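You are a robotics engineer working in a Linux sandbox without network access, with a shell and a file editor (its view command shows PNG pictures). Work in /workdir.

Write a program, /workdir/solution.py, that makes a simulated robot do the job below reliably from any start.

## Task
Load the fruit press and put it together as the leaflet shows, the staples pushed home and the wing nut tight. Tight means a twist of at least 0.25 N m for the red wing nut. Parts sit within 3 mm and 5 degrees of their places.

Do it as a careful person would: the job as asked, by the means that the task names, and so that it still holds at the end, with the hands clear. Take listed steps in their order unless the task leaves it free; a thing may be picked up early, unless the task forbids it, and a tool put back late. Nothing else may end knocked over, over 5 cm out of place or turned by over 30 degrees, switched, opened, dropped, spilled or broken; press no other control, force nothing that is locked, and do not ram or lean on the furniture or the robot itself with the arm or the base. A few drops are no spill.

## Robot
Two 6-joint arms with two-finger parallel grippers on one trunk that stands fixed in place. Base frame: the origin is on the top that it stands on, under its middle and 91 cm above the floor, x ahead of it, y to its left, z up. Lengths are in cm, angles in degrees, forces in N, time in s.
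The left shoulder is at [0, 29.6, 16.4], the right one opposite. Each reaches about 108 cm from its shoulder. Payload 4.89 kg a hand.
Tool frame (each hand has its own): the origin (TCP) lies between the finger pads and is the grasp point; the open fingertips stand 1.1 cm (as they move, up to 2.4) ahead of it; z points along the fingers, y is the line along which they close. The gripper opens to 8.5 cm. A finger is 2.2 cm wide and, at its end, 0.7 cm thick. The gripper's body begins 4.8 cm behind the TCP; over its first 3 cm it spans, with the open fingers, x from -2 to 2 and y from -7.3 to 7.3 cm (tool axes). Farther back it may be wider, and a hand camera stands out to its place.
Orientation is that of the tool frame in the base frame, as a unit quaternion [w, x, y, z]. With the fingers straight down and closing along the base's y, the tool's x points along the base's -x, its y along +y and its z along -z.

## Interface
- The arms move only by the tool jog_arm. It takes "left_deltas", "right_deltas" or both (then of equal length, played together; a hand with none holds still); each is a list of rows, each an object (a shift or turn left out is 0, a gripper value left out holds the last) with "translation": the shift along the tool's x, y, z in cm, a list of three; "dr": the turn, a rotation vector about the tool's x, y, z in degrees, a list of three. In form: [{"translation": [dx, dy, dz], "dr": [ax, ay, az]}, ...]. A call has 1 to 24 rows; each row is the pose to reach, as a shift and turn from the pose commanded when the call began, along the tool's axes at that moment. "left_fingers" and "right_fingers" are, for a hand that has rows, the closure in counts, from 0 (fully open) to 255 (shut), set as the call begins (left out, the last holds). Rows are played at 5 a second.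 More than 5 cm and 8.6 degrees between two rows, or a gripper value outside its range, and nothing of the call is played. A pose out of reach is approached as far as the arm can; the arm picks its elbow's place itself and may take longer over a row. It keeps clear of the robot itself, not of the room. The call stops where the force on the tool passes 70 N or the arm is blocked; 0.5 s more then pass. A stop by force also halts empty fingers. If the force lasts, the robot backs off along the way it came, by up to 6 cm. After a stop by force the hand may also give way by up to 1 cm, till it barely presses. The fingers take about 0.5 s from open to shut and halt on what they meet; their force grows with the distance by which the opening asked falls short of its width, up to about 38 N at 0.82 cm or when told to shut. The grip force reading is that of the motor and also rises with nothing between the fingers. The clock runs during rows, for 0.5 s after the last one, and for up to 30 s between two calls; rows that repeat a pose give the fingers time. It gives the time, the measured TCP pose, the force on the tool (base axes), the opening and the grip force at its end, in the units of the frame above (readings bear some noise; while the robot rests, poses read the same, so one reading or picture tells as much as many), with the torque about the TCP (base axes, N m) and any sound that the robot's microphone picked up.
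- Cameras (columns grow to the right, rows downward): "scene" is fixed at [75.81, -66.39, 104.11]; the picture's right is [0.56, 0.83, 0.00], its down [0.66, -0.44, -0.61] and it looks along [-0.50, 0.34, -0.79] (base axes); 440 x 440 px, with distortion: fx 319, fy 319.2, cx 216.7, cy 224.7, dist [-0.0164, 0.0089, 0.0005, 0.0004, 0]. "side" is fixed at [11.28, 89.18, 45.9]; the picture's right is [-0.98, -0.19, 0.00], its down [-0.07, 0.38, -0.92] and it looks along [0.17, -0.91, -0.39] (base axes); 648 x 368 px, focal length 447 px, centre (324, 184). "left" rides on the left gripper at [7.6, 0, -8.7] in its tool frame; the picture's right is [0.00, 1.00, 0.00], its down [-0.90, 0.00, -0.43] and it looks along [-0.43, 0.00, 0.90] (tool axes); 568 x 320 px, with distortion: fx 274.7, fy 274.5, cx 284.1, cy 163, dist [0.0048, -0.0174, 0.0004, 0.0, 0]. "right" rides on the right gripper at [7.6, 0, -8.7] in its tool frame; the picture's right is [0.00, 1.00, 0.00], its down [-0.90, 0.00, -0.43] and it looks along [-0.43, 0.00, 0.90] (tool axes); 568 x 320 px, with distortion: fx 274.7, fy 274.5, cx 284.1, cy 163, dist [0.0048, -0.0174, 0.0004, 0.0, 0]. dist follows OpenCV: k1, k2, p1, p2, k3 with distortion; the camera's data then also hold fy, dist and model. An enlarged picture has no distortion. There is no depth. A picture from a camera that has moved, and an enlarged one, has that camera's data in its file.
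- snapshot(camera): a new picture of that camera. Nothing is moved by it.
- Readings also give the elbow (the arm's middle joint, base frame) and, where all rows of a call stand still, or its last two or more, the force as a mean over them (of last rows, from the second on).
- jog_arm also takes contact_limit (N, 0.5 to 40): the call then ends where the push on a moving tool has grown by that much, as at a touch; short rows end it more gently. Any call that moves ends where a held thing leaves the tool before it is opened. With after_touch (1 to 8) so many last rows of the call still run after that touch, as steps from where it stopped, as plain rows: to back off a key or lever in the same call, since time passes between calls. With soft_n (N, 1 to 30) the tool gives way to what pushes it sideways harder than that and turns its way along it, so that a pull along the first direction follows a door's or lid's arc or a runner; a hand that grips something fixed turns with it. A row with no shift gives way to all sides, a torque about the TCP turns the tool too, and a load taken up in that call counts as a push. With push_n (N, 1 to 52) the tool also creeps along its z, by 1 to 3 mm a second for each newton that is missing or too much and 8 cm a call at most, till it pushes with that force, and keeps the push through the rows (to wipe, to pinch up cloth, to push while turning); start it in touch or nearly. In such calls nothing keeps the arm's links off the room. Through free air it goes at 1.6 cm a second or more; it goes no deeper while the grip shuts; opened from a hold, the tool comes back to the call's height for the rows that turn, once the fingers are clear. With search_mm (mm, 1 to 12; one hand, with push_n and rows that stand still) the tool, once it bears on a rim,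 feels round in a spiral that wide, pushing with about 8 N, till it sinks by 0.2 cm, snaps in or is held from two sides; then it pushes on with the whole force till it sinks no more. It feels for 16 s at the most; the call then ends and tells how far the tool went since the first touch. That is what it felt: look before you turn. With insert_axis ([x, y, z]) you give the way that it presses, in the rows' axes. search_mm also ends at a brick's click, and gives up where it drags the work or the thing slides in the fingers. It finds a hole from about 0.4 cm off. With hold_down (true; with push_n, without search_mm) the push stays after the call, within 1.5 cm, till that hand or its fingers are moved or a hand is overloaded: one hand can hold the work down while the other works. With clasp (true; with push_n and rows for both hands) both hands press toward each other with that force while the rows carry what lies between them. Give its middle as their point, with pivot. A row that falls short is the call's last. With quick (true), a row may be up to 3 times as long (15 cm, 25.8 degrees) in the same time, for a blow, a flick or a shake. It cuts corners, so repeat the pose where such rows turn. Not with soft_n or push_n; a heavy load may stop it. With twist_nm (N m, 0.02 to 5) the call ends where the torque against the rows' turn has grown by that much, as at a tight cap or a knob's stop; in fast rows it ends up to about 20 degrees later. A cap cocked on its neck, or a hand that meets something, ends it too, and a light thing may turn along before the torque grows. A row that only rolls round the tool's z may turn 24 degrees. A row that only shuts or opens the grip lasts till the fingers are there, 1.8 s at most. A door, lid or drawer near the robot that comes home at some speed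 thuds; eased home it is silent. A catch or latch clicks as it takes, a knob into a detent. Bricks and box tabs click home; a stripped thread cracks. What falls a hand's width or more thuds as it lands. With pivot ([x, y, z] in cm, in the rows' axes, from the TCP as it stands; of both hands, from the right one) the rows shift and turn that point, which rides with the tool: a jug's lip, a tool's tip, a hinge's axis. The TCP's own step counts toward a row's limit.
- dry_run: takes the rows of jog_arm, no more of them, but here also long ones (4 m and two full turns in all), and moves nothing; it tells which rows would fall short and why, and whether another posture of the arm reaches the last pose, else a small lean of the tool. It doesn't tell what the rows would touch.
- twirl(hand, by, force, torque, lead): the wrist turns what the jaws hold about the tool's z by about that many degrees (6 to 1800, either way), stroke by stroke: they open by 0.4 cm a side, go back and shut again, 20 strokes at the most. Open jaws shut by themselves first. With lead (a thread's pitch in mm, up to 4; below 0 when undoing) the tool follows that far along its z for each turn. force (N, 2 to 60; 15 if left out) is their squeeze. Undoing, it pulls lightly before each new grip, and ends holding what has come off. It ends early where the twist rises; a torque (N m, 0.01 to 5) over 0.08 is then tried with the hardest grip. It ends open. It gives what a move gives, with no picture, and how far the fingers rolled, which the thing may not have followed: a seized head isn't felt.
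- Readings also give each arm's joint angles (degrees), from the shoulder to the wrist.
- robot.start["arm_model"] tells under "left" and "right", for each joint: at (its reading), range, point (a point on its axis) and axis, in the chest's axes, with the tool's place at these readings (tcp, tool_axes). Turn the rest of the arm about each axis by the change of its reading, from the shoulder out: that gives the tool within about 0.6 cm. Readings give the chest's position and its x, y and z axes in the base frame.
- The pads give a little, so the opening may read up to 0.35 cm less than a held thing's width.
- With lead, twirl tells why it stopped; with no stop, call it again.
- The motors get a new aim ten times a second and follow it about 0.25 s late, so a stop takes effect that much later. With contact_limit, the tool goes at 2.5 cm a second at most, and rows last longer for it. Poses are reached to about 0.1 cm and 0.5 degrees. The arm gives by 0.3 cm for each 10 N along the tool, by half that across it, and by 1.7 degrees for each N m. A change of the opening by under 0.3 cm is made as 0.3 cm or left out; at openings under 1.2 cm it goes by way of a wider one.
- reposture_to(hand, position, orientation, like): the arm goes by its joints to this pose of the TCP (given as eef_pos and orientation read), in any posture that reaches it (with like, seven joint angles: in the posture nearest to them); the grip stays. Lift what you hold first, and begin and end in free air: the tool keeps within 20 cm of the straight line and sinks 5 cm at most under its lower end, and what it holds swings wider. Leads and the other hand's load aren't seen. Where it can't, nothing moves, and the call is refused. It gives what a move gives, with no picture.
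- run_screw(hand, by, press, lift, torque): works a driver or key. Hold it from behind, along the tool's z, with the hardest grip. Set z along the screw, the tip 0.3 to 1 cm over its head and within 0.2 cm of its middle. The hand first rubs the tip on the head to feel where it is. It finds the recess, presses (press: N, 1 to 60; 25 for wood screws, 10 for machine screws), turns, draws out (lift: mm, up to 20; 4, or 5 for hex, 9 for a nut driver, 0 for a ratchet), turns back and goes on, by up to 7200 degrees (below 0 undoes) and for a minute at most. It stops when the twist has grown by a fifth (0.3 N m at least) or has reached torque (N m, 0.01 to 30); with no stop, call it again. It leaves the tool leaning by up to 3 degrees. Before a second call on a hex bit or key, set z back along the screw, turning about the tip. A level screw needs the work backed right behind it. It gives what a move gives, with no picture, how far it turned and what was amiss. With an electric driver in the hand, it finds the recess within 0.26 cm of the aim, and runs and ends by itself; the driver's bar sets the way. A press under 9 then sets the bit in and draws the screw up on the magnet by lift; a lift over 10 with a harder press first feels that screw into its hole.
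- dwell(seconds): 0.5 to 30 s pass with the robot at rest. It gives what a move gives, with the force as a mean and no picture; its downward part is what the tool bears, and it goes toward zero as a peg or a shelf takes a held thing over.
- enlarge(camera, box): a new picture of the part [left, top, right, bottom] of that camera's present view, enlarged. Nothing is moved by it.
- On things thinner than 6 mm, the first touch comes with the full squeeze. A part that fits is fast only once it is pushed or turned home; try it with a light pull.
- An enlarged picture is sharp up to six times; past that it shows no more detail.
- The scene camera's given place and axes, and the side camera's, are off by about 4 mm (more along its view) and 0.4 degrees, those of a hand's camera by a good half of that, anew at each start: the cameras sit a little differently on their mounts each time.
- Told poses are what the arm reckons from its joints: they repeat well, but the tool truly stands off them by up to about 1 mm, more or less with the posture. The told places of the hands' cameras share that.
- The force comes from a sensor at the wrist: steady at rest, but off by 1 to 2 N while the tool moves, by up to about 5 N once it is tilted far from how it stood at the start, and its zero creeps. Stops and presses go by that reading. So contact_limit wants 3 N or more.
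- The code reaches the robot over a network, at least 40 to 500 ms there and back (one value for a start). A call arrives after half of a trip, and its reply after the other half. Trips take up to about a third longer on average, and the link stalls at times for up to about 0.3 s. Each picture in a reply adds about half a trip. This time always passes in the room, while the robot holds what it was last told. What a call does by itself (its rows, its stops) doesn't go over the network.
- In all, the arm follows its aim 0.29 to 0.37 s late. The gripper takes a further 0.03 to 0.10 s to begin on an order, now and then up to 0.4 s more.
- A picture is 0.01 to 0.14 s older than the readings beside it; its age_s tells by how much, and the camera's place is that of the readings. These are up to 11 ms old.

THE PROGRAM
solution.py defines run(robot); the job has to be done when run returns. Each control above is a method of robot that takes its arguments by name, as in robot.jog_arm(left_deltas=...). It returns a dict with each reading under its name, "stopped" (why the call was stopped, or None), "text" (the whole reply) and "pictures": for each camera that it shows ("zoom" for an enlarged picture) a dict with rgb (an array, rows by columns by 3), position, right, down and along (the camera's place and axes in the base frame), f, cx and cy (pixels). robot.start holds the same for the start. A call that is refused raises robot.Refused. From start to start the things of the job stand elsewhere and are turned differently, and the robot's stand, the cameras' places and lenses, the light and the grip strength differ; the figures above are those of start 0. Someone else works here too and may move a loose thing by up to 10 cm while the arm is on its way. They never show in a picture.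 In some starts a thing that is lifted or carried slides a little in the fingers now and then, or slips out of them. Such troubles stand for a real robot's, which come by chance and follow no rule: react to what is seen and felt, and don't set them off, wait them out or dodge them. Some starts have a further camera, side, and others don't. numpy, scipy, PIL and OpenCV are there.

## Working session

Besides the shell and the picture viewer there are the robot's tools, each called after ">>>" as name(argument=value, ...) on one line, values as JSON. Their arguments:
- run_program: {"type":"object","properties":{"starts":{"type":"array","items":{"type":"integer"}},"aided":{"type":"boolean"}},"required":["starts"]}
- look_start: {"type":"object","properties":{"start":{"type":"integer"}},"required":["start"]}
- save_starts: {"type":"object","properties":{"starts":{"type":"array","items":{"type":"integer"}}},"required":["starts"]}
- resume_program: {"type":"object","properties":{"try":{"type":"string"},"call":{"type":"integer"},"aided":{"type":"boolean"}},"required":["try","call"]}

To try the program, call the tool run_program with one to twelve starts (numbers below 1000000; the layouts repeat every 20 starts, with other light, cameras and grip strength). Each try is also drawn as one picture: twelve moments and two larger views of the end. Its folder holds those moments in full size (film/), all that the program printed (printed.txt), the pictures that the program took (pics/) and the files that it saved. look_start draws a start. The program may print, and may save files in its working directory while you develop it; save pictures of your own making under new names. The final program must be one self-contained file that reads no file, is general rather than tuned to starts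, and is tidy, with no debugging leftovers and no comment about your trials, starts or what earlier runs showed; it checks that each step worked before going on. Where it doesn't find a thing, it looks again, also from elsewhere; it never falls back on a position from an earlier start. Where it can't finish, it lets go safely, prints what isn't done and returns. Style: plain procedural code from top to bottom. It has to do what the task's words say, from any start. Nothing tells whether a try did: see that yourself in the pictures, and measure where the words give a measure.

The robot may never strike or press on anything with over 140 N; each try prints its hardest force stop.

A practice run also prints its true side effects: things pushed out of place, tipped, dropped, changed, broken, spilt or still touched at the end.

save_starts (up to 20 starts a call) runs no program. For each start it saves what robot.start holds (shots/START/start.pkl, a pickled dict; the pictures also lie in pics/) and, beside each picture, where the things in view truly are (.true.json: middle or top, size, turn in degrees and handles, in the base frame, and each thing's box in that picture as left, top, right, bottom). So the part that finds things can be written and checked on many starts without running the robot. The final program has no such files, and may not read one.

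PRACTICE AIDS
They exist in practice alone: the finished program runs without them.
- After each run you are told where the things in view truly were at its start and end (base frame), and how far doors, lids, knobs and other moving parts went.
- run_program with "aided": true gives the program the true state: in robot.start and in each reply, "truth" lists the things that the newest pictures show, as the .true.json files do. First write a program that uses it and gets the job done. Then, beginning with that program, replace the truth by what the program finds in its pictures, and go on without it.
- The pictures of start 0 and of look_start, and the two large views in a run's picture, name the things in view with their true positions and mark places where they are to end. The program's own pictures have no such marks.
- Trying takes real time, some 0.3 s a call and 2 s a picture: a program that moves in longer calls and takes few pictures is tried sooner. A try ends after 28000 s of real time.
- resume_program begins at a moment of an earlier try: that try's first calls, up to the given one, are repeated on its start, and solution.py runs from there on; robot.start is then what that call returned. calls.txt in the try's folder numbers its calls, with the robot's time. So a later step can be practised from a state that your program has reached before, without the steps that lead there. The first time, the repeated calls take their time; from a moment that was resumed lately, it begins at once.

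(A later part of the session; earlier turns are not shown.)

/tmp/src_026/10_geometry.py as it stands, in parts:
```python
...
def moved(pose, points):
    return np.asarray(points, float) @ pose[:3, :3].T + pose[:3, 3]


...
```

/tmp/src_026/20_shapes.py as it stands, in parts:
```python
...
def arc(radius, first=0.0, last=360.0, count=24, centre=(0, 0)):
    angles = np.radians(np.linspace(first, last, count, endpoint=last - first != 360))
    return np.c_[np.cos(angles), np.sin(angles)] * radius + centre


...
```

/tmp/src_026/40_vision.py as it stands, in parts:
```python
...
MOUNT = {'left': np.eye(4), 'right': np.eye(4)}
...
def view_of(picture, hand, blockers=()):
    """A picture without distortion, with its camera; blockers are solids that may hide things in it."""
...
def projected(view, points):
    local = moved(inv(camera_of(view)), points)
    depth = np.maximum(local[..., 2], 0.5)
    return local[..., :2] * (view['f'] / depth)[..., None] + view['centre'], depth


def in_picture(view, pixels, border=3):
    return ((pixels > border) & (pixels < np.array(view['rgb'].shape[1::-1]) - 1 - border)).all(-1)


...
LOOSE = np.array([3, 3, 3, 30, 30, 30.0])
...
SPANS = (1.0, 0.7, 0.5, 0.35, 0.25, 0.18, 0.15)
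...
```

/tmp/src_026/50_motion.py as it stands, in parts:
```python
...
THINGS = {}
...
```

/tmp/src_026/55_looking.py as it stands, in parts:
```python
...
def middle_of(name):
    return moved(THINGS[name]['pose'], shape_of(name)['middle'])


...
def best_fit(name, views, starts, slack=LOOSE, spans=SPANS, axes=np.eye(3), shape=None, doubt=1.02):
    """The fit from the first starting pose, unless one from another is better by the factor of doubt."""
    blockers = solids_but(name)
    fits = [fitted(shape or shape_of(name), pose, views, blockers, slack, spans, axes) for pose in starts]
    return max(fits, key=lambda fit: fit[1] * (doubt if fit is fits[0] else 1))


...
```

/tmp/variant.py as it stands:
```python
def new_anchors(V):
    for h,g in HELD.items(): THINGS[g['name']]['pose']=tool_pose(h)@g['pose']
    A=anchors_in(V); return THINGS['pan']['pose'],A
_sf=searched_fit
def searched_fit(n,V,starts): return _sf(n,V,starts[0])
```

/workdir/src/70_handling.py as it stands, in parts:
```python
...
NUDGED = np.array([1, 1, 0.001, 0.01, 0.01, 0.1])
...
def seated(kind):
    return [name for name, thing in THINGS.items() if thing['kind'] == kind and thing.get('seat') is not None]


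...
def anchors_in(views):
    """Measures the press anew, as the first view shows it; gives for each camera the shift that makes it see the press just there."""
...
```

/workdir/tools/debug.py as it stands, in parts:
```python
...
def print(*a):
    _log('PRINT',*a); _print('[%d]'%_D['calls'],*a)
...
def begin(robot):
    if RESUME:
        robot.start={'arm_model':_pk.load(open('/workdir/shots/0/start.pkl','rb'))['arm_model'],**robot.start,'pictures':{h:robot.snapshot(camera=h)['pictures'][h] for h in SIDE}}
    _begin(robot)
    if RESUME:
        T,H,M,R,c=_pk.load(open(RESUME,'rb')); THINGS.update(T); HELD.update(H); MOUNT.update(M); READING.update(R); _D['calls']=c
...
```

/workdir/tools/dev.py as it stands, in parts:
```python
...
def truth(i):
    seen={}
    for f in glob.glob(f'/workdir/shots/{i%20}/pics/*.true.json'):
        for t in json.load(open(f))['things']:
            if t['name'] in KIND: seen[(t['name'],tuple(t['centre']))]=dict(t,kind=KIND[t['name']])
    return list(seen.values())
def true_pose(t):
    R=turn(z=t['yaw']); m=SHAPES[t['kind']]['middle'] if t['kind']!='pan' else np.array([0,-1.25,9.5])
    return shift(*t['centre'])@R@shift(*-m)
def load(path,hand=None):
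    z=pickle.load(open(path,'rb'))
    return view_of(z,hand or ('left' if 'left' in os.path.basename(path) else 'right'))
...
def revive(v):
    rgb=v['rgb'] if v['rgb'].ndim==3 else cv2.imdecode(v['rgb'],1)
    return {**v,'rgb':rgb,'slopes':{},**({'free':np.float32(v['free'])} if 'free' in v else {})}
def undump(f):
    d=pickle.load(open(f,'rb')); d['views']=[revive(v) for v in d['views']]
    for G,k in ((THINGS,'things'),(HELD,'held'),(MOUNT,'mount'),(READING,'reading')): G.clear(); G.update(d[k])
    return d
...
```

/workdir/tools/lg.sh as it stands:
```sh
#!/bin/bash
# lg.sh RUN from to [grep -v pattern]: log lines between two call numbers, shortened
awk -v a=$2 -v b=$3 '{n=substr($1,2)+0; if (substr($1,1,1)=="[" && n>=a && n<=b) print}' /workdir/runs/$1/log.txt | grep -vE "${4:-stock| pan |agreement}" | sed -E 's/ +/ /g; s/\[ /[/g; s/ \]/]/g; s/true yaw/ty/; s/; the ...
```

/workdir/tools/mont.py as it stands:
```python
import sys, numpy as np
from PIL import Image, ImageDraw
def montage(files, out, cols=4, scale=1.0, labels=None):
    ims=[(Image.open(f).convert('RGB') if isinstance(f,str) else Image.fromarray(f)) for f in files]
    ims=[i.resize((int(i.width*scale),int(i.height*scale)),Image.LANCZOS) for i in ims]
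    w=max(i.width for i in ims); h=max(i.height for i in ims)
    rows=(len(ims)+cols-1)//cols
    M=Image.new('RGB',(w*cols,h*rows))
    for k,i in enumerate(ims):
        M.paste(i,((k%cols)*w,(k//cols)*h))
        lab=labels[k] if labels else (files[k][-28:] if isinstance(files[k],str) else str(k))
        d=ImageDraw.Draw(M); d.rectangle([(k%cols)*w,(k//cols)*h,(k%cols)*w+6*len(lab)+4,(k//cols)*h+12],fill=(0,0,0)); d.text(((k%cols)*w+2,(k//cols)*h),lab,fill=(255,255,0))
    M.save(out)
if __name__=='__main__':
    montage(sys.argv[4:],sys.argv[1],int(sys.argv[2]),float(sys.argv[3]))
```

```bash
cd /workdir && echo == 141 && tools/lg.sh 029_start141 826 1002 | head -20; echo == 146; tools/lg.sh 029_start146 570 590 | head; echo == 138; grep -E "seat (half|staple)" runs/029_start138/log.txt | sed -E 's/ +/ /g' | cut -c1-170; echo == 146;  grep -E "seat (half|staple)" runs/029_start146/log.txt | sed -E 's/ +/ /g' | cut -c1-170
```

```text
== 141
[826 1986s] held moon 1 1 0.72 gap 1.27 slip [0.09 0.03 0.04] [-0.64 1.02 0.63] [42.64 -19.5 12.62] yaw -155.2 tilt 0.4 | err [-0.06 0.1 -0.08] ty -154 tilt 0
[827 1988s] DROP moon 1 [43.31 -19.31 21.01]
[830 1994s] closed 0.00
[830 1994s] PRINT the held thing left the tool
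[830 1994s] fall moon 1 [42.14 -17.07 2.85] yaw -168.8 tilt 6.0 | err [-1.76 -5.97 1.45] ty -175 tilt 0
[834 2000s] SHORT left row 13 (row 13: the arm would meet the robot's body; short by 1.0 cm and 4.0 degrees) [-49.7 -52.7 122.1 71.4 91.8 -116.9] [-60.1 -20. 99.9 79.9 89.8 -29.9] room -0.6 ['run', 'r
[866 2068s] SHORT right row 13 (row 13: the arm would meet the robot's body; short by 1.1 cm and 5.0 degrees) [-49.7 -52.5 121.9 71.2 91.9 -116.5] [-60. -20. 99.9 79.9 89.9 -30.1] room -0.5 ['run', 'r
[900 2162s] seat staple 1 0.79 ok off [0.09 0.04 0.45 0.73] [8.27 -0.09 9.23] [39.07 -7.86 11.63] yaw 90.5 tilt 0.7 | err [0.07 0.04 -0.07] ty -90 tilt 0
[906 2171s] seat staple 2 0.77 ok off [0.11 0.04 0.57 0.5] [-8.12 0.04 9.23] [38.99 8.4 11.63] yaw -88.5 tilt 0.5 | err [0.09 0. -0.07] ty -88 tilt 0
[906 2171s] === state moon 2
[915 2196s] poor fit moon 2 0.46 [39.65 3.82 11.36] yaw 127.7 tilt 175.8 | err [-4.25 14.92 9.96] ty -175 tilt 0
[915 2196s] examine moon 2 2 0.46 [39.65 3.82 11.36] yaw 127.7 tilt 175.8 | err [-4.25 14.92 9.96] ty -175 tilt 0
[915 2196s] detour moon 2 None
[915 2196s] PRINT there is no way to take the moon 2
[985 2371s] seat staple 1 0.79 ok off [0.08 0.04 0.44 0.54] [8.26 -0.08 9.23] [39.05 -7.89 11.63] yaw 90.5 tilt 0.5 | err [0.05 0.01 -0.07] ty -90 tilt 0
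[991 2380s] seat staple 2 0.78 ok off [0.1 0.06 0.49 0.45] [-8.14 0.06 9.21] [39.01 8.41 11.62] yaw -88.5 tilt 0.5 | err [0.11 0.01 -0.08] ty -88 tilt 0
[991 2380s] === state moon 2
[1000 2404s] poor fit moon 2 0.51 [39.84 3.77 11.27] yaw 78.3 tilt 177.4 | err [-4.06 14.87 9.87] ty -175 tilt 0
[1000 2404s] examine moon 2 2 0.51 [39.84 3.77 11.27] yaw 78.3 tilt 177.4 | err [-4.06 14.87 9.87] ty -175 tilt 0
[1000 2404s] detour moon 2 None
== 146
[571 1370s] take staple 1 left 60 tip [0. -0.29 4.18] no 2 tilt 35 open 2.8 room 2.4 slant 4
[575 1378s] closed 1.00
[576 1378s] held staple 1 1 0.71 gap 1.00 slip [-0.13 -0. 0.02] [-0.7 -0.06 -0.] [19.62 44.1 3.93] yaw -86.6 tilt 1.1 | err [-0.08 -0. -0.07] ty -86 tilt 0
[580 1387s] held staple 1 1 0.75 gap 1.00 slip [-0.16 -0.02 0.12] [-0.76 -0.76 -0.11] [23.46 44.62 13.35] yaw -86.5 tilt 1.3 | err [-0.24 -0.08 -0.15] ty -87 tilt 1
[581 1387s] STOP left the held thing left the tool
[581 1393s] DROP staple 1 [33.93 29.79 20.4]
[582 1393s] PRINT row 1 steps farther than a row can; nothing moved
[582 1393s] fall staple 1 [33.93 29.79 3.4] yaw 131.4 tilt 61.6 | err [-12.97 -11.81 1.1] ty 125 tilt 76
== 138
[280 606s] seat half 1 0.71 ok off [0.03 0.01 0.2 0.41] [ 0.01 -0.02 4.02] [40.31 2.15 8.24] yaw -90.1 tilt 0.4 | err [ 0.11 0.05 -0.06] true yaw -90 tilt 0
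[287 613s] seat half 1 0.72 ok off [0.08 0.06 0.3 0.25] [-0.07 -0.01 3.95] [40.31 2.23 8.19] yaw -89.6 tilt 0.2 | err [ 0.11 0.03 -0.11] true yaw -89 tilt 0
[324 689s] seat half 2 0.71 ok off [0.03 0.03 0.34 0.3 ] [ 0.02 -0.02 4.04] [32.91 2.21 8.28] yaw 89.7 tilt 0.3 | err [ 0.01 0.11 -0.02] true yaw 90 tilt 0
[331 695s] seat half 2 0.72 ok off [0.1 0.05 0.33 0.47] [-0.09 0.1 3.98] [33. 2.22 8.2 ] yaw 90.4 tilt 0.5 | err [-0. 0.02 -0.1 ] true yaw 90 tilt 0
[415 882s] seat half 1 0.72 ok off [0.11 0.02 0.34 0.16] [-0.08 0.05 3.97] [40.28 2.19 8.23] yaw -89.6 tilt 0.2 | err [ 0.08 -0.01 -0.07] true yaw -89 tilt 0
[421 893s] seat half 2 0.75 ok off [0.07 0.02 0.48 0.23] [-0.1 0.03 3.97] [33.08 2.16 8.23] yaw 90.6 tilt 0.2 | err [ 0.08 -0.04 -0.07] true yaw 90 tilt 0
[519 1110s] seat half 1 0.71 ok off [0.1 0.03 0.31 0.12] [-0.08 0.03 3.96] [40.27 2.19 8.22] yaw -89.6 tilt 0.1 | err [ 0.07 -0.01 -0.08] true yaw -89 tilt 0
[525 1119s] seat half 2 0.77 ok off [0.07 0.03 0.46 0.19] [-0.08 0.03 3.96] [33.05 2.18 8.22] yaw 90.5 tilt 0.2 | err [ 0.05 -0.02 -0.08] true yaw 90 tilt 0
[572 1205s] seat staple 1 0.78 ok off [0.12 0.03 0.75 2.75] [-8.25 0.19 9.25] [36.55 10.36 11.64] yaw -89.2 tilt 2.7 | err [-0.05 -0.04 -0.06] true yaw -89 tilt 0
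[621 1300s] seat staple 2 0.81 ok off [0.17 0.05 0.8 1.56] [8.08 0.14 9.22] [36.67 -5.85 11.62] yaw -90.8 tilt 1.6 | err [ 0.07 0.05 -0.08] true yaw -90 tilt 0
[708 1496s] seat staple 1 0.78 ok off [0.13 0. 0.37 1.24] [-8.28 0.01 9.27] [36.53 10.37 11.67] yaw -90.3 tilt 1.2 | err [ 0.03 -0.03 -0.03] true yaw -89 tilt 0
[714 1502s] seat staple 2 0.77 ok off [0.23 0.12 0.49 2.81] [7.85 0.01 9.15] [36.67 -5.83 11.55] yaw -90.4 tilt 2.8 | err [ 0.07 0.07 -0.15] true yaw -90 tilt 0
== 146
[325 801s] seat half 2 0.76 ok off [0.08 0.02 0.1 0.34] [ 0.01 -0.1 3.97] [27.42 3.57 8.23] yaw 89.9 tilt 0.4 | err [-0.08 0.07 -0.07] true yaw 90 tilt 1
[332 810s] seat half 2 0.75 ok off [0.02 0.09 0.14 0.22] [0.01 0.03 3.92] [27.5 3.55 8.16] yaw 89.8 tilt 0.2 | err [-0.1 0.05 -0.14] true yaw 90 tilt 0
[409 988s] seat half 1 0.76 ok off [0.05 0.01 0.18 0.36] [-0.08 -0.04 4. ] [34.86 3.62 8.24] yaw -90.2 tilt 0.4 | err [ 0.06 0.12 -0.06] true yaw -90 tilt 0
[416 996s] seat half 1 0.78 ok off [0.04 0.04 0.29 0.24] [-0.05 0.03 3.94] [34.89 3.57 8.21] yaw -90.3 tilt 0.2 | err [ 0.09 0.07 -0.09] true yaw -90 tilt 0
[511 1240s] seat half 1 0.77 ok off [0.04 0.05 0.3 0.1 ] [-0.06 0.01 3.95] [34.84 3.53 8.2 ] yaw -90.3 tilt 0.1 | err [ 0.04 0.03 -0.1 ] true yaw -90 tilt 0
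[517 1252s] seat half 2 0.75 ok off [0.03 0.05 0.29 0.11] [-0. 0.02 3.94] [27.56 3.49 8.2 ] yaw 89.7 tilt 0.1 | err [-0.04 -0.01 -0.1 ] true yaw 90 tilt 0
[563 1344s] seat staple 2 0.79 ok off [0.11 0.04 0.32 0.42] [-8.23 0.1 9.23] [31.27 11.76 11.63] yaw 89.7 tilt 0.4 | err [-0.03 0.06 -0.07] true yaw -90 tilt 0
[642 1547s] seat staple 2 0.80 ok off [0.14 0.02 0.46 0.16] [-8.21 0.14 9.25] [31.3 11.68 11.65] yaw 89.5 tilt 0.1 | err [ 0. -0.02 -0.05] true yaw -90 tilt 0
[687 1642s] seat staple 1 0.79 ok off [0.08 0.03 0.39 0.42] [ 8.12 -0.06 9.24] [31.09 -4.63 11.64] yaw 89.6 tilt 0.4 | err [-0.01 0.17 -0.06] true yaw 90 tilt 0
```

```bash
cd /workdir && echo == 137; tools/lg.sh 029_start137 845 858 "stock| pan " 330; echo == 141; tools/lg.sh 029_start141 520 528 "stock| pan " 330; echo == 143; grep -E "washer" runs/029_start143/log.txt | sed -E 's/ +/ /g' | awk '{n=substr($1,2)+0; if(n>1200 && n<1420) print}' | cut -c1-170; tools/lg.sh 029_start143 560 912 "stock| pan |held moon" | head -40
```

```text
== 137
[848 1698s] held block 2 1 0.72 gap 2.40 slip [-0.06 -0.01 0.13] [-0.19 -0.7 0.01] [15.93 14.97 12.09] yaw 167.0 tilt 91.2 | err [-0.07 -0.03 -0.11] ty 168 tilt 91
[848 1698s] passing block 2 left 366 (24, array([42.94, -22.38, 25.06]), array([0.8 , -0.29, -0.52]), array([-0.49, 0.19, -0.85]))
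[850 1706s] SHORT left row 14 (row 14: the arm would meet the other arm; short by 0.4 cm and 2.0 degrees) [59. 16.8 90.1 146.8 116.5 -85.8] [-60. -20. 100. 79.9 90.2 -30.1] room 2.6 ['build', 'install', 'hand_over', 'travel', 'travel']
[852 1711s] SHORT left row 1 (row 1: the arm would meet the other arm; short by 2.0 cm and 5.0 degrees) [59.1 16.5 90.7 145.5 116. -83.2] [-60. -20. 100. 79.9 90.2 -30.1] room 2.2 ['build', 'install', 'hand_over', 'travel', 'travel']
[854 1714s] SHORT left row 1 (row 1: the arm would meet the other arm; short by 2.1 cm and 3.0 degrees) [58.8 17.7 90.3 146. 115.5 -84.4] [-60. -20. 100. 79.9 90.2 -30.1] room 2.4 ['build', 'install', 'hand_over', 'travel', 'travel']
[855 1716s] travel failed [58.9 15.6 89.4 142.5 115.4 -80.3] [61. 27.46 98.76 177.01 124.15 -110.96] [1.69 -1.89 -9.95] time: 1716.3 left_eef_pos: [39.87, -19.93, 36.0] left_orientation: [0.27, 0.841, 0.388, 0.263] left_contact_force: [-2.2, 1.0, -1.7] left_torque: [-0.12, -0.41, 0.02] left_finger_gap: 2.4 left_grip_force: 27.7 
[855 1716s] PRINT the left arm fell short
[856 1716s] held block 2 1 0.69 gap 2.40 slip [-0.05 -0.04 0.19] [-0.27 -1.87 -0.01] [41. -20.46 34.64] yaw -31.2 tilt 48.6 | err [-0. -0.06 -0.16] ty 159 tilt 48
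== 141
[520 1246s] closed 0.00
[520 1246s] PRINT the held thing left the tool
[520 1246s] fall staple 2 [33.67 24.29 3.37] yaw 167.5 tilt 0.2 | err [-0.43 -1.61 1.67] ty 15 tilt 90
[521 1246s] SHORT left row 9 (row 9: the arm would meet the other arm; short by 2.6 cm and 2.0 degrees) [-101. -19.9 100.1 80.2 90.3 -50.3] [56.4 31.1 66.6 96.9 89.8 -21.4] room 2.7 ['survey', 'sweep', 'park', 'arrives', 'travel', 'travel']
[523 1251s] SHORT left row 1 (row 1: the arm would meet the other arm; short by 0.9 cm and 1.0 degrees) [-106.2 -20.9 99.9 79.3 90.2 -53.4] [56.4 31.1 66.6 96.9 89.8 -21.3] room 2.4 ['survey', 'sweep', 'park', 'arrives', 'travel', 'travel']
[525 1254s] SHORT left row 1 (row 1: the arm would meet the other arm; short by 2.0 cm and 0.0 degrees) [-107.4 -21. 100.8 80. 90.2 -51.9] [56.4 31.1 66.5 96.9 89.8 -21.3] room 2.3 ['survey', 'sweep', 'park', 'arrives', 'travel', 'travel']
[526 1257s] travel failed [-111. -20. 99.9 80.1 90.1 -55.5] [-60. -20. 100. 80. 90. -30.] [28.4 -13.88 -0.12] time: 1257.3 left_eef_pos: [6.24, 78.69, 39.06] left_orientation: [-0.001, -0.466, 0.885, 0.001] left_contact_force: [0.3, -0.9, 0.8] left_torque: [0.17, 0.05, -0.03] left_finger_gap: 8.52 left_grip_force: 0.0 left_joint
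[526 1257s] PRINT the left arm fell short
== 143
[1203 2610s] take washer right 60 tip [ 0. 0. -0.3] no 100 tilt 1 open 5.4 room 2.2 slant 0
[1208 2619s] held washer 1 0.64 gap 3.32 slip [ 0.16 0.03 -0.01] [ 0.02 -0.45 0. ] [ 34.39 -41.99 2.23] yaw 1.6 tilt 0.7 | err [0.09 0.01 0.03] true yaw -87 tilt 0
[1212 2627s] held washer 1 0.70 gap 3.32 slip [ 0.13 0.07 -0.04] [ 0.04 -0.54 0. ] [ 34.29 -41.98 11.24] yaw 1.6 tilt 0.8 | err [ 0.09 -0.08 0.04] true yaw -87 tilt 0
[1213 2630s] DROP washer [ 34.76 -41.42 16.57]
[1216 2635s] fall washer [ 36.17 -39.67 1.25] yaw 30.1 tilt 0.8 | err [ 2.77 3.93 -1.15] true yaw -122 tilt 37
[1335 2922s] PRINT a washer is not to be seen
[1396 3043s] stock washer 0.30 [ 33.39 -43.58 2.22] yaw -9.7 tilt 29.7 | err [-0.01 0.02 -0.18] true yaw -122 tilt 37
[1404 3082s] === state washer
[1412 3102s] examine washer 2 0.82 [ 33.41 -43.66 2.39] yaw -7.2 tilt 36.0 | err [ 0.01 -0.06 -0.01] true yaw -122 tilt 37
[1414 3110s] take washer right 60 tip [0. 0. 0.08] no 54 tilt 16 open 5.4 room 3.0 slant 0
[1419 3118s] held washer 1 0.69 gap 3.36 slip [0.14 0.01 0.12] [ 0.11 -0.47 -0.04] [ 33.37 -43.78 2.22] yaw -7.4 tilt 36.1 | err [-0.03 -0.08 -0.08] true yaw -131 tilt 35
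[560 1230s] closed 1.28
[565 1238s] DROP moon 1 [42.1 -49.73 12.44]
[568 1244s] closed 0.00
[568 1244s] PRINT the held thing left the tool
[568 1244s] fall moon 1 [42.47 -49.83 1.52] yaw -170.3 tilt 0.2 | err [0.27 -0.73 0.12] ty -178 tilt 0
[570 1249s] SHORT left row 13 (row 13: the arm would meet the robot's body; short by 1.0 cm and 4.0 degrees) [-50.2 -52.7 122. 71. 91.6 -116.9] [-59.6 -19.9 99.9 80.1 90.4 -29.6] room -0.6 ['run', 'ru
[600 1308s] SHORT right row 13 (row 13: the arm would meet the robot's body; short by 1.0 cm and 4.0 degrees) [-49.7 -52.5 121.8 71.3 91.7 -115.9] [-60.1 -19.9 99.9 79.9 89.9 -30.3] room -0.5 ['run', 
[632 1392s] seat staple 1 0.77 ok off [0.04 0.03 1.37 0.44] [8.18 0.01 9.24] [38.31 -8.97 11.64] yaw -92.6 tilt 0.4 | err [0.01 0.03 -0.06] ty 88 tilt 0
[638 1401s] seat staple 2 0.80 ok off [0.15 0.02 0. 0.97] [-8.19 0.11 9.25] [38.73 7.24 11.65] yaw -91.2 tilt 1.0 | err [0.03 0.04 -0.05] ty 89 tilt 0
[638 1401s] === state moon 1
[645 1421s] examine moon 1 2 0.81 [42.2 -49.11 1.44] yaw -177.9 tilt 1.1 | err [-0. -0.01 0.04] ty -178 tilt 0
[647 1427s] take moon 1 right 60 tip [-0.5 3.17 1.88] no 73 tilt 25 open 3.2 room 3.0 slant 0
[651 1435s] closed 1.32
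[657 1444s] STOP right the held thing left the tool
[657 1446s] travel failed [-15. -4.1 99.8 78.6 95.3 0.5] [26.56 -11.09 119.89 120.9 67.77 120.15] [-11.29 38.8 -3.26] time: 1446.5 left_eef_pos: [34.66, 64.85, 38.95] left_orientation: [0.0, -0.261, 0
[657 1446s] PRINT  6 (right hand): the held thing left the tool
[657 1446s] fall moon 1 [44.77 -41.51 4.4] yaw 166.4 tilt 9.5 | err [-7.13 4.09 1.9] ty 148 tilt 18
[724 1599s] seat staple 1 0.78 ok off [0.04 0.03 1.4 0.34] [8.17 0. 9.24] [38.3 -8.99 11.64] yaw -92.6 tilt 0.3 | err [0. 0.01 -0.06] ty 88 tilt 0
[730 1606s] seat staple 2 0.80 ok off [0.17 0.03 0.3 0.69] [-8.2 0.18 9.24] [38.8 7.29 11.64] yaw -90.9 tilt 0.7 | err [0.1 0.09 -0.06] ty 89 tilt 0
[730 1606s] === state moon 1
[738 1628s] examine moon 1 2 0.81 [52.07 -45.63 2.6] yaw 146.5 tilt 18.9 | err [0.07 -0.03 -0.] ty 148 tilt 18
[740 1636s] take moon 1 right 60 tip [0.5 3.17 1.97] no 126 tilt 17 open 3.2 room 3.0 slant 0
[744 1644s] closed 1.32
[750 1653s] STOP right the held thing left the tool
[750 1656s] travel failed [-18.6 -13.1 122.7 124.6 80.4 -127.6] [20.11 -4.73 115.9 123.3 62.72 113.97] [-10.36 36.52 1.5] time: 1656.0 left_eef_pos: [34.58, 64.83, 38.84] left_orientation: [0.001, -0.
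[750 1656s] PRINT  6 (right hand): the held thing left the tool
[750 1656s] fall moon 1 [53.13 -39.24 5.53] yaw 114.7 tilt 32.9 | err [-18.07 0.46 3.83] ty 44 tilt 135
[809 1801s] seat staple 1 0.80 ok off [0.03 0.01 1.48 0.28] [8.18 -0. 9.28] [38.3 -8.98 11.67] yaw -92.7 tilt 0.3 | err [0. 0.02 -0.03] ty 88 tilt 0
[815 1810s] seat staple 2 0.79 ok off [0.14 0.01 0.29 0.51] [-8.2 0.13 9.26] [38.76 7.25 11.66] yaw -91.5 tilt 0.5 | err [0.06 0.05 -0.04] ty 89 tilt 0
[815 1810s] === state moon 2
[822 1829s] examine moon 2 2 0.83 [71.28 -39.67 1.54] yaw 43.3 tilt 134.8 | err [0.08 0.03 -0.16] ty 44 tilt 135
[822 1829s] detour moon 2 None
[822 1829s] drag moon 2 [71.28 -39.67 1.54] yaw 43.3 tilt 134.8 | err [0.08 0.03 -0.16] ty 44 tilt 135
[828 1840s] STOP right the force on the tool changed by as much as F [-0.1, 1.6, 1.7] T [-0.24, -0.01, -0.02] gap 0.0
[828 1843s] touch 0.00 [-0.1 1.6 1.7]
[831 1850s] dragged moon 2 True [68.43 -36.83 1.54] yaw 43.3 tilt 134.8 | err [0.63 -1.13 -0.16] ty 35 tilt 135
[831 1850s] PRINT the moon 2 had to be drawn into the open
[831 1850s] === state moon 1
[838 1864s] examine moon 1 2 0.80 [11.55 -17.47 1.36] yaw 48.9 tilt 0.7 | err [-0.05 0.03 -0.04] ty 49 tilt 0
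[841 1874s] take moon 1 right 60 tip [0.5 3.17 2.05] no 128 tilt 35 open 3.2 room 3.0 slant 0
```

```bash
cd /workdir && tools/lg.sh 029_start146 642 730 "stock" 190 | head -40; echo; tools/lg.sh 029_start138 590 622 "stock" 190; grep -h "stock moon" runs/029_start141/log.txt | sed -E 's/ +/ /g' | cut -c1-140 | tail -12; ls runs/029_start141/survey*; cat tools/t_fall2.py
```

```text
[642 1547s] seat staple 2 0.80 ok off [0.14 0.02 0.46 0.16] [-8.21 0.14 9.25] [31.3 11.68 11.65] yaw 89.5 tilt 0.1 | err [0. -0.02 -0.05] ty -90 tilt 0
[642 1547s] === state staple 1
[651 1573s] examine staple 1 2 0.74 [46.67 44.92 0.41] yaw 55.6 tilt 86.9 | err [-0.03 0.02 -0.09] ty 57 tilt 90
[653 1577s] take staple 1 left 60 tip [-0.4 0. 3.] no 42 tilt 42 open 5.4 room 3.0 slant 0
[657 1588s] closed 3.60
[658 1588s] held staple 1 1 0.72 gap 3.60 slip [-0.13 0.01 0.21] [0.34 -0.6 -0.01] [46.61 44.94 0.24] yaw 56.1 tilt 86.5 | err [-0.09 0.04 -0.26] ty -39 tilt 90
[662 1597s] held staple 1 1 0.72 gap 3.60 slip [-0.09 0.03 0.17] [0.44 -0.76 -0.11] [46.55 44.95 11.58] yaw 56.2 tilt 86.4 | err [-0.05 0.05 -0.22] ty 17 tilt 90
[668 1614s] pan [29.91 3.55 9.5] yaw -90.0 tilt 0.0 | err [-0.09 0.05 -0.] ty -90 tilt 0 left [-0. -0. 0.03] right [0.07 0.05 0.05]
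[670 1614s] held staple 1 2 0.74 gap 3.60 slip [-0.02 0.05 0.11] [0.67 -0.77 0.] [31.05 -4.76 23.82] yaw 89.6 tilt 0.2 | err [-0.05 0.14 0.02] ty 89 tilt 4
[674 1623s] pan [29.92 3.56 9.5] yaw -90.0 tilt 0.0 | err [-0.08 0.06 -0.] ty -90 tilt 0 left [0. -0. -0.05] right [0.06 0.07 0.04]
[676 1623s] held staple 1 2 0.74 gap 3.60 slip [0. 0.03 0.16] [0.77 -0.62 -0.01] [31.15 -4.64 14.47] yaw 90.2 tilt 0.1 | err [-0.05 0.16 -0.03] ty 90 tilt 4
[679 1634s] touch -0.00 [1.2 0.4 4.]
[680 1634s] STOP left the force on the tool changed by as much as F [1.8, -1.0, 1.3] T [0.09, 0.22, 0.07] gap 3.6
[680 1636s] pushed True -0.02 [1.8 -1. 1.3]
[685 1642s] pan [29.9 3.51 9.5] yaw -90.0 tilt 0.0 | err [-0.1 0.01 -0.] ty -90 tilt 0 left [0. -0. -0.01] right [0.1 0.19 0.08]
[687 1642s] seat staple 1 0.79 ok off [0.08 0.03 0.39 0.42] [8.12 -0.06 9.24] [31.09 -4.63 11.64] yaw 89.6 tilt 0.4 | err [-0.01 0.17 -0.06] ty 90 tilt 0
[687 1642s] === state moon 1
[696 1669s] examine moon 1 2 0.84 [19.81 -18.35 2.52] yaw 176.0 tilt 0.7 | err [0.01 -0.05 -0.08] ty 176 tilt 0
[699 1680s] take moon 1 right 60 tip [-0.5 3.17 1.97] no 70 tilt 29 open 3.2 room 3.0 slant 0
[703 1689s] closed 1.28
[704 1689s] held moon 1 1 0.74 gap 1.28 slip [-0. 0.03 0.05] [-0.13 -0.54 -0.33] [19.71 -18.39 2.46] yaw 176.4 tilt 0.2 | err [-0.09 0.01 -0.14] ty 176 tilt 0
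[708 1698s] held moon 1 1 0.78 gap 1.28 slip [-0. -0. -0.02] [0.02 0.06 -0.01] [19.73 -18.43 12.47] yaw 176.0 tilt 0.6 | err [-0.07 -0.03 -0.13] ty 176 tilt 0
[714 1712s] pan [29.94 3.37 9.5] yaw -90.0 tilt 0.0 | err [-0.06 -0.13 -0.] ty -90 tilt 0 right [-0. -0. 0.02] left [-0.02 -0.14 0.03]
[716 1712s] held moon 1 2 0.82 gap 1.28 slip [0.09 0. -0.15] [0.06 -0.35 -0.16] [27.31 3.32 22.99] yaw 89.8 tilt 0.5 | err [0.01 0.02 -0.01] ty 90 tilt 1
[720 1721s] pan [29.96 3.44 9.5] yaw -90.0 tilt 0.0 | err [-0.04 -0.06 -0.] ty -90 tilt 0 right [0. -0. -0.] left [-0.03 -0.09 0.08]
[722 1721s] held moon 1 2 0.85 gap 1.28 slip [0.09 -0.02 -0.13] [-0.15 -0.12 0.16] [27.17 3.36 15.21] yaw 90.2 tilt 0.7 | err [0.07 -0.04 0.01] ty 90 tilt 0
[727 1737s] touch 0.00 [-0.9 0.5 -0.3]
[729 1737s] held moon 1 2 0.73 gap 1.28 slip [0.18 -0.02 -0.02] [-0.11 -0.68 -0.] [27.79 3.32 10.45] yaw 89.9 tilt 0.3 | err [-0.01 0.02 -0.15] ty 90 tilt 0
[729 1737s] seat moon 1 0.73 ok off [0.04 0.13 0.06 0.34] [0.12 0.05 9.07] [27.79 3.32 10.45] yaw 89.9 tilt 0.3 | err [-0.01 0.02 -0.15] ty 90 tilt 0

[590 1249s] held staple 2 1 0.72 gap 0.99 slip [-0.11 0.01 0.13] [0.24 0.26 -0.17] [22.83 33.09 3.87] yaw -89.0 tilt 1.0 | err [-0.07 -0.01 -0.13] ty -89 tilt 0
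[594 1256s] held staple 2 1 0.71 gap 0.99 slip [-0.18 0.04 0.21] [0.41 -0.27 -0.17] [22.73 32.95 13.3] yaw -89.0 tilt 0.7 | err [-0.17 0.05 -0.2] ty -89 tilt 0
[602 1277s] pan [35.36 2.2 9.5] yaw -89.9 tilt 0.0 | err [0.06 0.1 -0.] ty -90 tilt 0 left [0. -0. 0.03] right [0.05 -0.04 0.1]
[604 1277s] held staple 2 2 0.68 gap 0.99 slip [0.2 0.02 -0.03] [0.14 -0.89 -0.29] [36.97 -6.09 23.95] yaw -89.5 tilt 0.6 | err [0.27 0.01 -0.05] ty -90 tilt 1
[608 1285s] pan [35.36 2.21 9.5] yaw -90.0 tilt 0.0 | err [0.06 0.11 -0.] ty -90 tilt 0 left [0. 0. 0.02] right [0.07 -0.01 0.08]
[610 1285s] held staple 2 2 0.73 gap 0.99 slip [0.05 0.01 -0.02] [0.09 -0.31 -0.57] [36.58 -6.01 14.52] yaw -89.7 tilt 0.9 | err [0.08 -0.01 -0.08] ty -90 tilt 1
[613 1292s] touch 0.07 [0.7 0.4 -0.1]
[614 1292s] STOP left the force on the tool changed by as much as F [0.7, 0.2, 1.1] T [0.0, 0.07, -0.02] gap 0.99
[614 1294s] pushed True 0.03 [0.7 0.2 1.1]
[619 1300s] pan [35.34 2.2 9.5] yaw -90.0 tilt 0.0 | err [0.04 0.1 -0.] ty -90 tilt 0 left [-0. -0. -0.] right [0.05 -0.03 0.08]
[621 1300s] seat staple 2 0.81 ok off [0.17 0.05 0.8 1.56] [8.08 0.14 9.22] [36.67 -5.85 11.62] yaw -90.8 tilt 1.6 | err [0.07 0.05 -0.08] ty -90 tilt 0
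[621 1300s] === state moon 1
[1054 2526s] stock moon 2 0.51 [39.84 3.77 11.27] yaw 78.3 tilt 177.4 | err [-4.06 14.87 9.87] true yaw -175 tilt 0
[1054 2526s] stock moon 1 0.36 [ 14.3 -24.83 1.49] yaw -87.1 tilt 1.0 | err [0. 0.17 0.09] true yaw -87 tilt 0
[1136 2732s] stock moon 2 0.50 [38.95 3.81 11.88] yaw -101.2 tilt 176.8 | err [-4.95 14.91 10.48] true yaw -175 tilt 0
[1136 2732s] stock moon 1 0.39 [ 14.29 -24.86 1.51] yaw -87.6 tilt 1.0 | err [-0.01 0.14 0.11] true yaw -87 tilt 0
[1215 2932s] stock moon 2 0.48 [37.99 3.78 11.15] yaw -111.2 tilt 178.4 | err [-5.91 14.88 9.75] true yaw -175 tilt 0
[1215 2932s] stock moon 1 0.40 [ 14.27 -24.83 1.46] yaw -87.2 tilt 0.7 | err [-0.03 0.17 0.06] true yaw -87 tilt 0
[1292 3127s] stock moon 2 0.47 [38.3 3.86 11.34] yaw -177.3 tilt 174.8 | err [-5.6 14.96 9.94] true yaw -175 tilt 0
[1292 3127s] stock moon 1 0.36 [ 14.31 -24.83 1.49] yaw -87.3 tilt 1.0 | err [0.01 0.17 0.09] true yaw -87 tilt 0
[1372 3322s] stock moon 2 0.50 [38.34 3.86 11.34] yaw -151.4 tilt 176.1 | err [-5.56 14.96 9.94] true yaw -175 tilt 0
[1372 3322s] stock moon 1 0.38 [ 14.3 -24.82 1.51] yaw -87.3 tilt 0.8 | err [0. 0.18 0.11] true yaw -87 tilt 0
[1457 3533s] stock moon 2 0.53 [38.84 3.8 11.89] yaw -104.4 tilt 177.7 | err [-5.06 14.9 10.49] true yaw -175 tilt 0
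[1457 3533s] stock moon 1 0.37 [ 14.26 -24.82 1.45] yaw -87.0 tilt 0.7 | err [-0.04 0.18 0.05] true yaw -87 tilt 0
runs/029_start141/survey1054.pkl
runs/029_start141/survey1136.pkl
runs/029_start141/survey1215.pkl
runs/029_start141/survey1292.pkl
runs/029_start141/survey1372.pkl
runs/029_start141/survey1457.pkl
runs/029_start141/survey147.pkl
runs/029_start141/survey34.pkl
runs/029_start141/survey382.pkl
runs/029_start141/survey589.pkl
runs/029_start141/survey63.pkl
runs/029_start141/survey675.pkl
runs/029_start141/survey758.pkl
runs/029_start141/survey891.pkl
runs/029_start141/survey978.pkl
"""t_fall2.py: replays the surveys after a fall; lists the best candidates of the fallen kind"""
exec(open('/workdir/tools/dev.py').read())
from multiprocessing import Pool
import re
cv2.setNumThreads(1)
def cases():
    for r in sorted(glob.glob('/workdir/runs/02[2-9]*')):
        L=open(r+'/log.txt').read().split('\n'); S=sorted(int(f.split('survey')[-1][:-4]) for f in glob.glob(r+'/survey*.pkl')); n=0
        for l in L:
            if 'PRINT' in l and 'drops' not in l: n+=1
            m=re.match(r'\[(\d+) \d+s\] fall (\w+)[ \d]*\[(.*?)\].*err \[(.*?)\]',l)
            if m:
                c=int(m[1]); true=np.array(m[3].split(),float)-np.array(m[4].split(),float)
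                for s in [s for s in S if s>c][:1]:
                    if len(sys.argv)<2 or any(x in '%s/%d'%(r,s) for x in sys.argv[1:]): yield r+'/survey%d.pkl'%s,m[2],true,n
def one(a):
    f,K,true,n=a
    V,T,M,TR=pickle.load(open(f,'rb')); THINGS.clear(); THINGS.update(T); MOUNT.update(M); V=[revive(v) for v in V]; FALLEN.clear(); FALLEN.add(K)
    global matches_in
    seen=[]; old=matches_in
    def spy(volume,views,kind,groups):
        r=old(volume,views,kind,groups)
        if kind==K: seen.extend((s,p,stands_free(K,p)) for s,p in r)
        return r
    matches_in=spy; t0=time.time(); take_stock(V,max(n,1)); matches_in=old
    seen.sort(key=lambda x:-x[0]); mid=SHAPES[K]['middle']
    got=' | '.join('%s %.2f'%(middle_of(x).round(1),t['score']) for x,t in THINGS.items() if t['kind']==K and t.get('seat') is None)
    hit=[('%.2f%s'%(s,'' if ok else 'x')) for s,p,ok in seen if norm(moved(p,mid)-true)<0.8][:2]
    ok=any(norm(middle_of(x)-true)<0.8 for x,t in THINGS.items() if t['kind']==K)
    return '%s %s %s %.0fs true %s scores %s got %s'%('ok  ' if ok else 'MISS',f[14:],K,time.time()-t0,true.round(1),hit,got)
with Pool(2) as p:
    for l in p.imap(one,list(cases())): print(l,flush=True)
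```

```bash
cd /workdir && cat > /tmp/see.py <<'EOF'
exec(open('/workdir/tools/dev.py').read())
f=sorted(glob.glob('runs/029_start141/survey*.pkl'),key=lambda f:int(f.split('survey')[1][:-4]))[-1]
V,T,M,truth_=pickle.load(open(f,'rb')); MOUNT.update(M); V=[revive(v) for v in V]
p=np.array([43.9,-11.1,1.4]); ims=[]
for v in V:
    px,d=projected(v,p)
    if in_picture(v,px,25) and d<50:
        x,y=px.astype(int); im=np.pad(v['rgb'],((80,80),(80,80),(0,0)))[y+10:y+150,x:x+160]
        ims.append(cv2.resize((255*(im/255.)**0.7).astype(np.uint8)[::-1,::-1],None,fx=2,fy=2,interpolation=cv2.INTER_CUBIC))
ims=ims[:12]; ims+=[0*ims[0]]*(-len(ims)%4)
cv2.imwrite('v/a.png',np.vstack([np.hstack(ims[i:i+4]) for i in range(0,len(ims),4)])[...,::-1])
EOF
python3 /tmp/see.py
```

```text
(no output)
```

View /workdir/v/a.png

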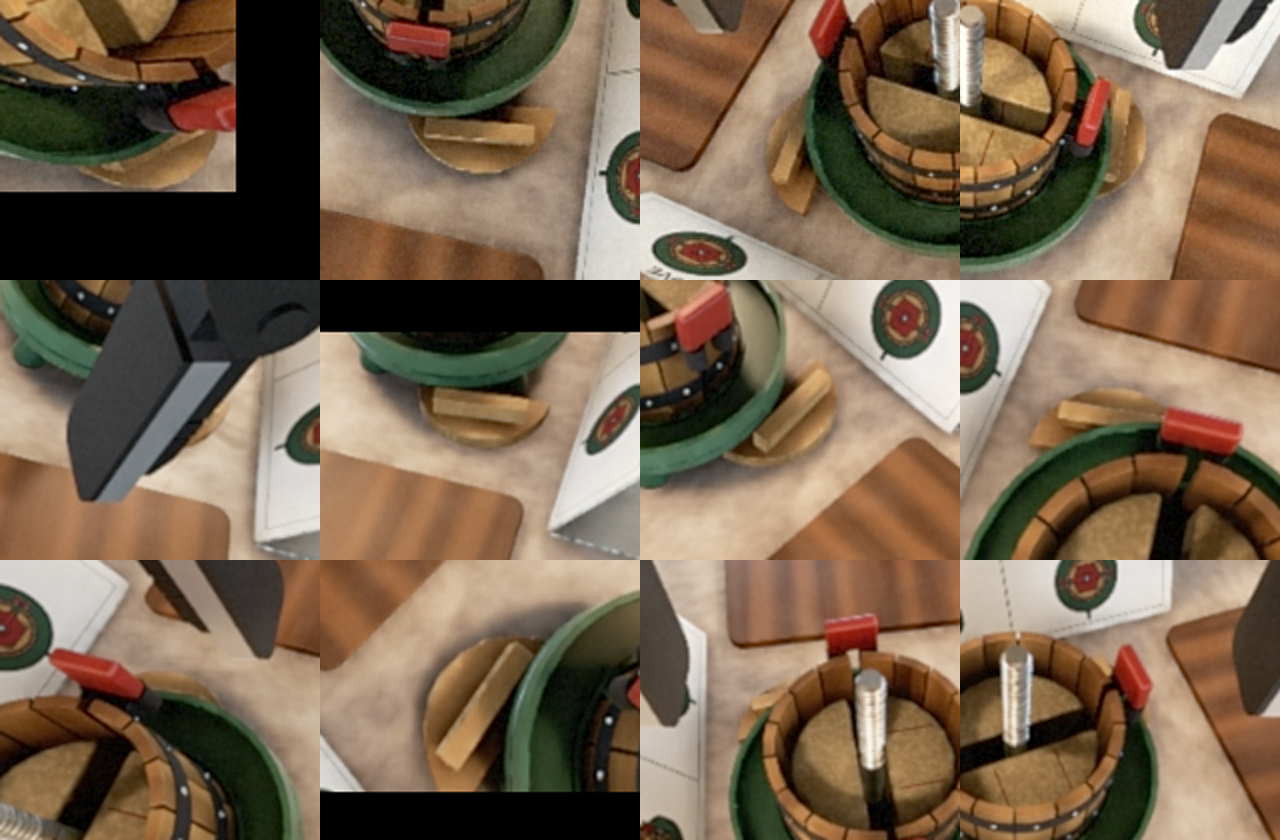

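```bash
cd /workdir && cat tools/t_rel.py | head -40; cat > tools/t_centre.py <<'EOF'
"""how well the basket's offset from the pan is seen"""
exec(open('/workdir/tools/dev.py').read())
from multiprocessing import Pool
cv2.setNumThreads(1)
def one(f):
    d=undump(f)
    if len(seated('half'))<2: return None
    T=d['truth']; P=[t for t in T if t['name']=='fruit press pan']; H=[t for t in T if t['name']=='press basket half']
    if not P or len(H)<2: return None
    tp=true_pose(dict(P[0],kind='pan')); true=moved(inv(tp),np.mean([h['centre'] for h in H],0))[:2]
    views=d['views']; anchors=anchors_in(views)
    views=[{**v,'told':anchors[v['hand']]@v['told']} for v in views]
    for n in seated('half') if not seated('moon') else []: THINGS[n]['pose']=best_fit(n,views,[THINGS[n]['pose']],0.1*LOOSE,SPANS[3:])[0]
    mid=np.mean([middle_of(n) for n in seated('half')],0)
    now=moved(inv(THINGS['pan']['pose']),mid)[:2]
    pose,score=best_fit('pan',views,[THINGS['pan']['pose']],NUDGED,SPANS[2:])
    new=moved(inv(pose),mid)[:2]
    return f,true,now,new,score,len(views),len(seated('staple')),len(seated('moon'))
F=[f for r in sys.argv[1:] for f in sorted(glob.glob('/workdir/runs/%s*/f*_sight_pan.pkl'%r))]
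with Pool(2) as p: R=[r for r in p.map(one,F) if r]
for label,sel in (('no moon',lambda r:r[7]==0),('moons',lambda r:r[7]>0)):
    S=[r for r in R if sel(r)]; true,now,new=(np.array([r[i] for r in S]) for i in (1,2,3))
    print(label,len(S),'true rms',true.std(0),'now err',(now-true).std(0),np.abs(now-true).max(0),'new err',(new-true).mean(0),(new-true).std(0),np.abs(new-true).max(0))
for r in R:
    if abs(r[1][0])>0.13 and r[7]==0: print(r[0][14:],*r[1:4],'%.2f'%r[4],*r[5:])
EOF
export OMP_NUM_THREADS=1 OPENBLAS_NUM_THREADS=1; time python3 tools/t_centre.py 029 021
```

```text
"""relative error of parts against the pan, replayed from dumps: t_rel.py mode runs..."""
exec(open('/workdir/tools/dev.py').read())
import collections
mode=sys.argv[1]
if os.path.exists('/tmp/variant.py'): exec(open('/tmp/variant.py').read())
def old_anchors(V):
    pose,score=best_fit('pan',V,[THINGS['pan']['pose']],np.array([1,1,0.001,0.01,0.01,0.5]))
    return pose,{v['hand']:pose@inv(best_fit('pan',[v],[pose],np.array([.03,.03,.03,.001,.001,.001]),SPANS[-3:])[0]) for v in V}
out=[]
for run in sys.argv[2:]:
    A=None
    for f in sorted(glob.glob('/workdir/runs/%s/f*.pkl'%run)):
        tag=os.path.basename(f)[5:-4]
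        if tag not in('sight_pan','held','check_seat'): continue
        d=undump(f); V=d['views']
        if tag=='sight_pan':
            p_old,A_old=old_anchors(V)
            pan,A=(p_old,A_old) if mode=='old' else new_anchors(V)
            continue
        if A is None or len(V)<2: continue
        name=d['name']; kind=THINGS[name]['kind']
        V=[{**v,'told':A[v['hand']]@inv(A_old[v['hand']])@v['told']} for v in V]
        set_pan(pan)
        for h,g in HELD.items(): THINGS[g['name']]['pose']=tool_pose(h)@g['pose']
        try:
            if tag=='held':
                measure_held(d['hand'],V); pose=THINGS[name]['pose']; s=fitted(shape_of(name),pose,V,solids_but(name),FIXED,(0.15,))[1]
            else: pose,s=searched_fit(name,V,d['starts'])
        except Trouble as t: print(f,t); continue
        e,t=err(d['truth'],kind,pose); ep,tp=err(d['truth'],'pan',pan)
        if t is None or tp is None: continue
        r=inv(pan)[:3,:3]@(e-ep)
        if kind in('half','bag','moon'): r=inv(pose)[:3,:3]@(e-ep)
        if kind=='half': r[1]-=0.085
        out.append((run,os.path.basename(f)[:-4],kind,tag,s,*r,moved(pose,SHAPES[kind]['middle'])[2],tilt_of(pose),t['tilt']))
pickle.dump(out,open('/tmp/rel_%s_%s.pkl'%(mode,sys.argv[2]),'wb'))
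no moon 188 true rms [0.06 0.05] now err [0.04 0.04] [0.2  0.12] new err [-0.02  0.02] [0.03 0.04] [0.1 0.1]
moons 310 true rms [0.08 0.05] now err [0.03 0.03] [0.09 0.11] new err [-0.02  0.02] [0.04 0.04] [0.11 0.1 ]
029_start138/f570_sight_pan.pkl [-0.15  0.05] [-0.14  0.03] [-0.16  0.02] 0.68 2 0 0
029_start138/f602_sight_pan.pkl [-0.15  0.05] [-0.11  0.04] [-0.11  0.03] 0.65 2 1 0
029_start138/f608_sight_pan.pkl [-0.15  0.05] [-0.11  0.03] [-0.12  0.02] 0.63 2 1 0
029_start138/f619_sight_pan.pkl [-0.15  0.05] [-0.13  0.03] [-0.13  0.01] 0.63 2 1 0
029_start138/f706_sight_pan.pkl [-0.15  0.05] [-0.14  0.01] [-0.14 -0.01] 0.69 2 2 0
029_start138/f712_sight_pan.pkl [-0.15  0.05] [-0.16  0.02] [-0.17  0.02] 0.66 2 2 0
029_start138/f740_sight_pan.pkl [-0.15  0.05] [-0.16 -0.01] [-0.16 -0.01] 0.74 2 2 0
029_start138/f746_sight_pan.pkl [-0.15  0.05] [-0.14  0.01] [-0.11  0.01] 0.73 2 2 0
029_start138/f759_sight_pan.pkl [-0.15  0.05] [-0.11  0.01] [-0.09 -0.  ] 0.70 2 2 0
029_start146/f685_sight_pan.pkl [ 0.2  -0.05] [-0.  0.] [ 0.15 -0.03] 0.56 2 1 0
029_start146/f714_sight_pan.pkl [ 0.2  -0.05] [0.08 0.  ] [0.14 0.  ] 0.69 2 2 0
029_start146/f720_sight_pan.pkl [ 0.2  -0.05] [ 0.13 -0.  ] [ 0.17 -0.  ] 0.66 2 2 0
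029_start146/f733_sight_pan.pkl [ 0.2  -0.05] [0.15 0.01] [0.17 0.01] 0.62 2 2 0
real	3m13.875s
user	6m15.602s
sys	0m4.647s
```

```bash
cd /workdir && cat > /tmp/see.py <<'EOF'
exec(open('/workdir/tools/dev.py').read())
ims=[]
for s in (0,3,4,5,8,9,12,13):
    st=pickle.load(open('shots/%d/start.pkl'%s,'rb')); P=[t for t in truth(s) if t['kind']=='pan'][0]; pose=true_pose(P)
    MOUNT.update(x=np.eye(4))
    for cam in ('side','scene'):
        if cam not in st['pictures'] or len(ims)>=6: continue
        v=view_of(st['pictures'][cam],'x'); px,d=projected(v,moved(pose,(0,0,3)))
        if cam=='scene' and len(ims)<4 or not in_picture(v,px,30): continue
        r=int(15*v['f']/d); x,y=px.astype(int); k=600/(2*r)
        im=np.pad(v['rgb'],((200,200),(200,200),(0,0)))[y+200-r//2:y+200+r//2,x+200-r:x+200+r]
        im=cv2.resize((255*(im/255.)**0.6).astype(np.uint8),(600,300),interpolation=cv2.INTER_CUBIC)
        for a in range(0,360,45):
            q=(projected(v,moved(pose,(*arc(9,a,a+1,2)[0],0)))[0]+0.5-(x-r,y-r//2))*k
            cv2.circle(im,tuple(q.astype(int).tolist()),2,(255,0,255),-1); cv2.putText(im,str(a),tuple(q.astype(int).tolist()),0,0.35,(255,255,0))
        ims.append(im)
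ims+=[0*ims[0]]*(-len(ims)%2)
cv2.imwrite('v/a.png',np.vstack([np.hstack(ims[i:i+2]) for i in range(0,len(ims),2)])[...,::-1])
EOF
python3 /tmp/see.py
```

```text
(no output)
```

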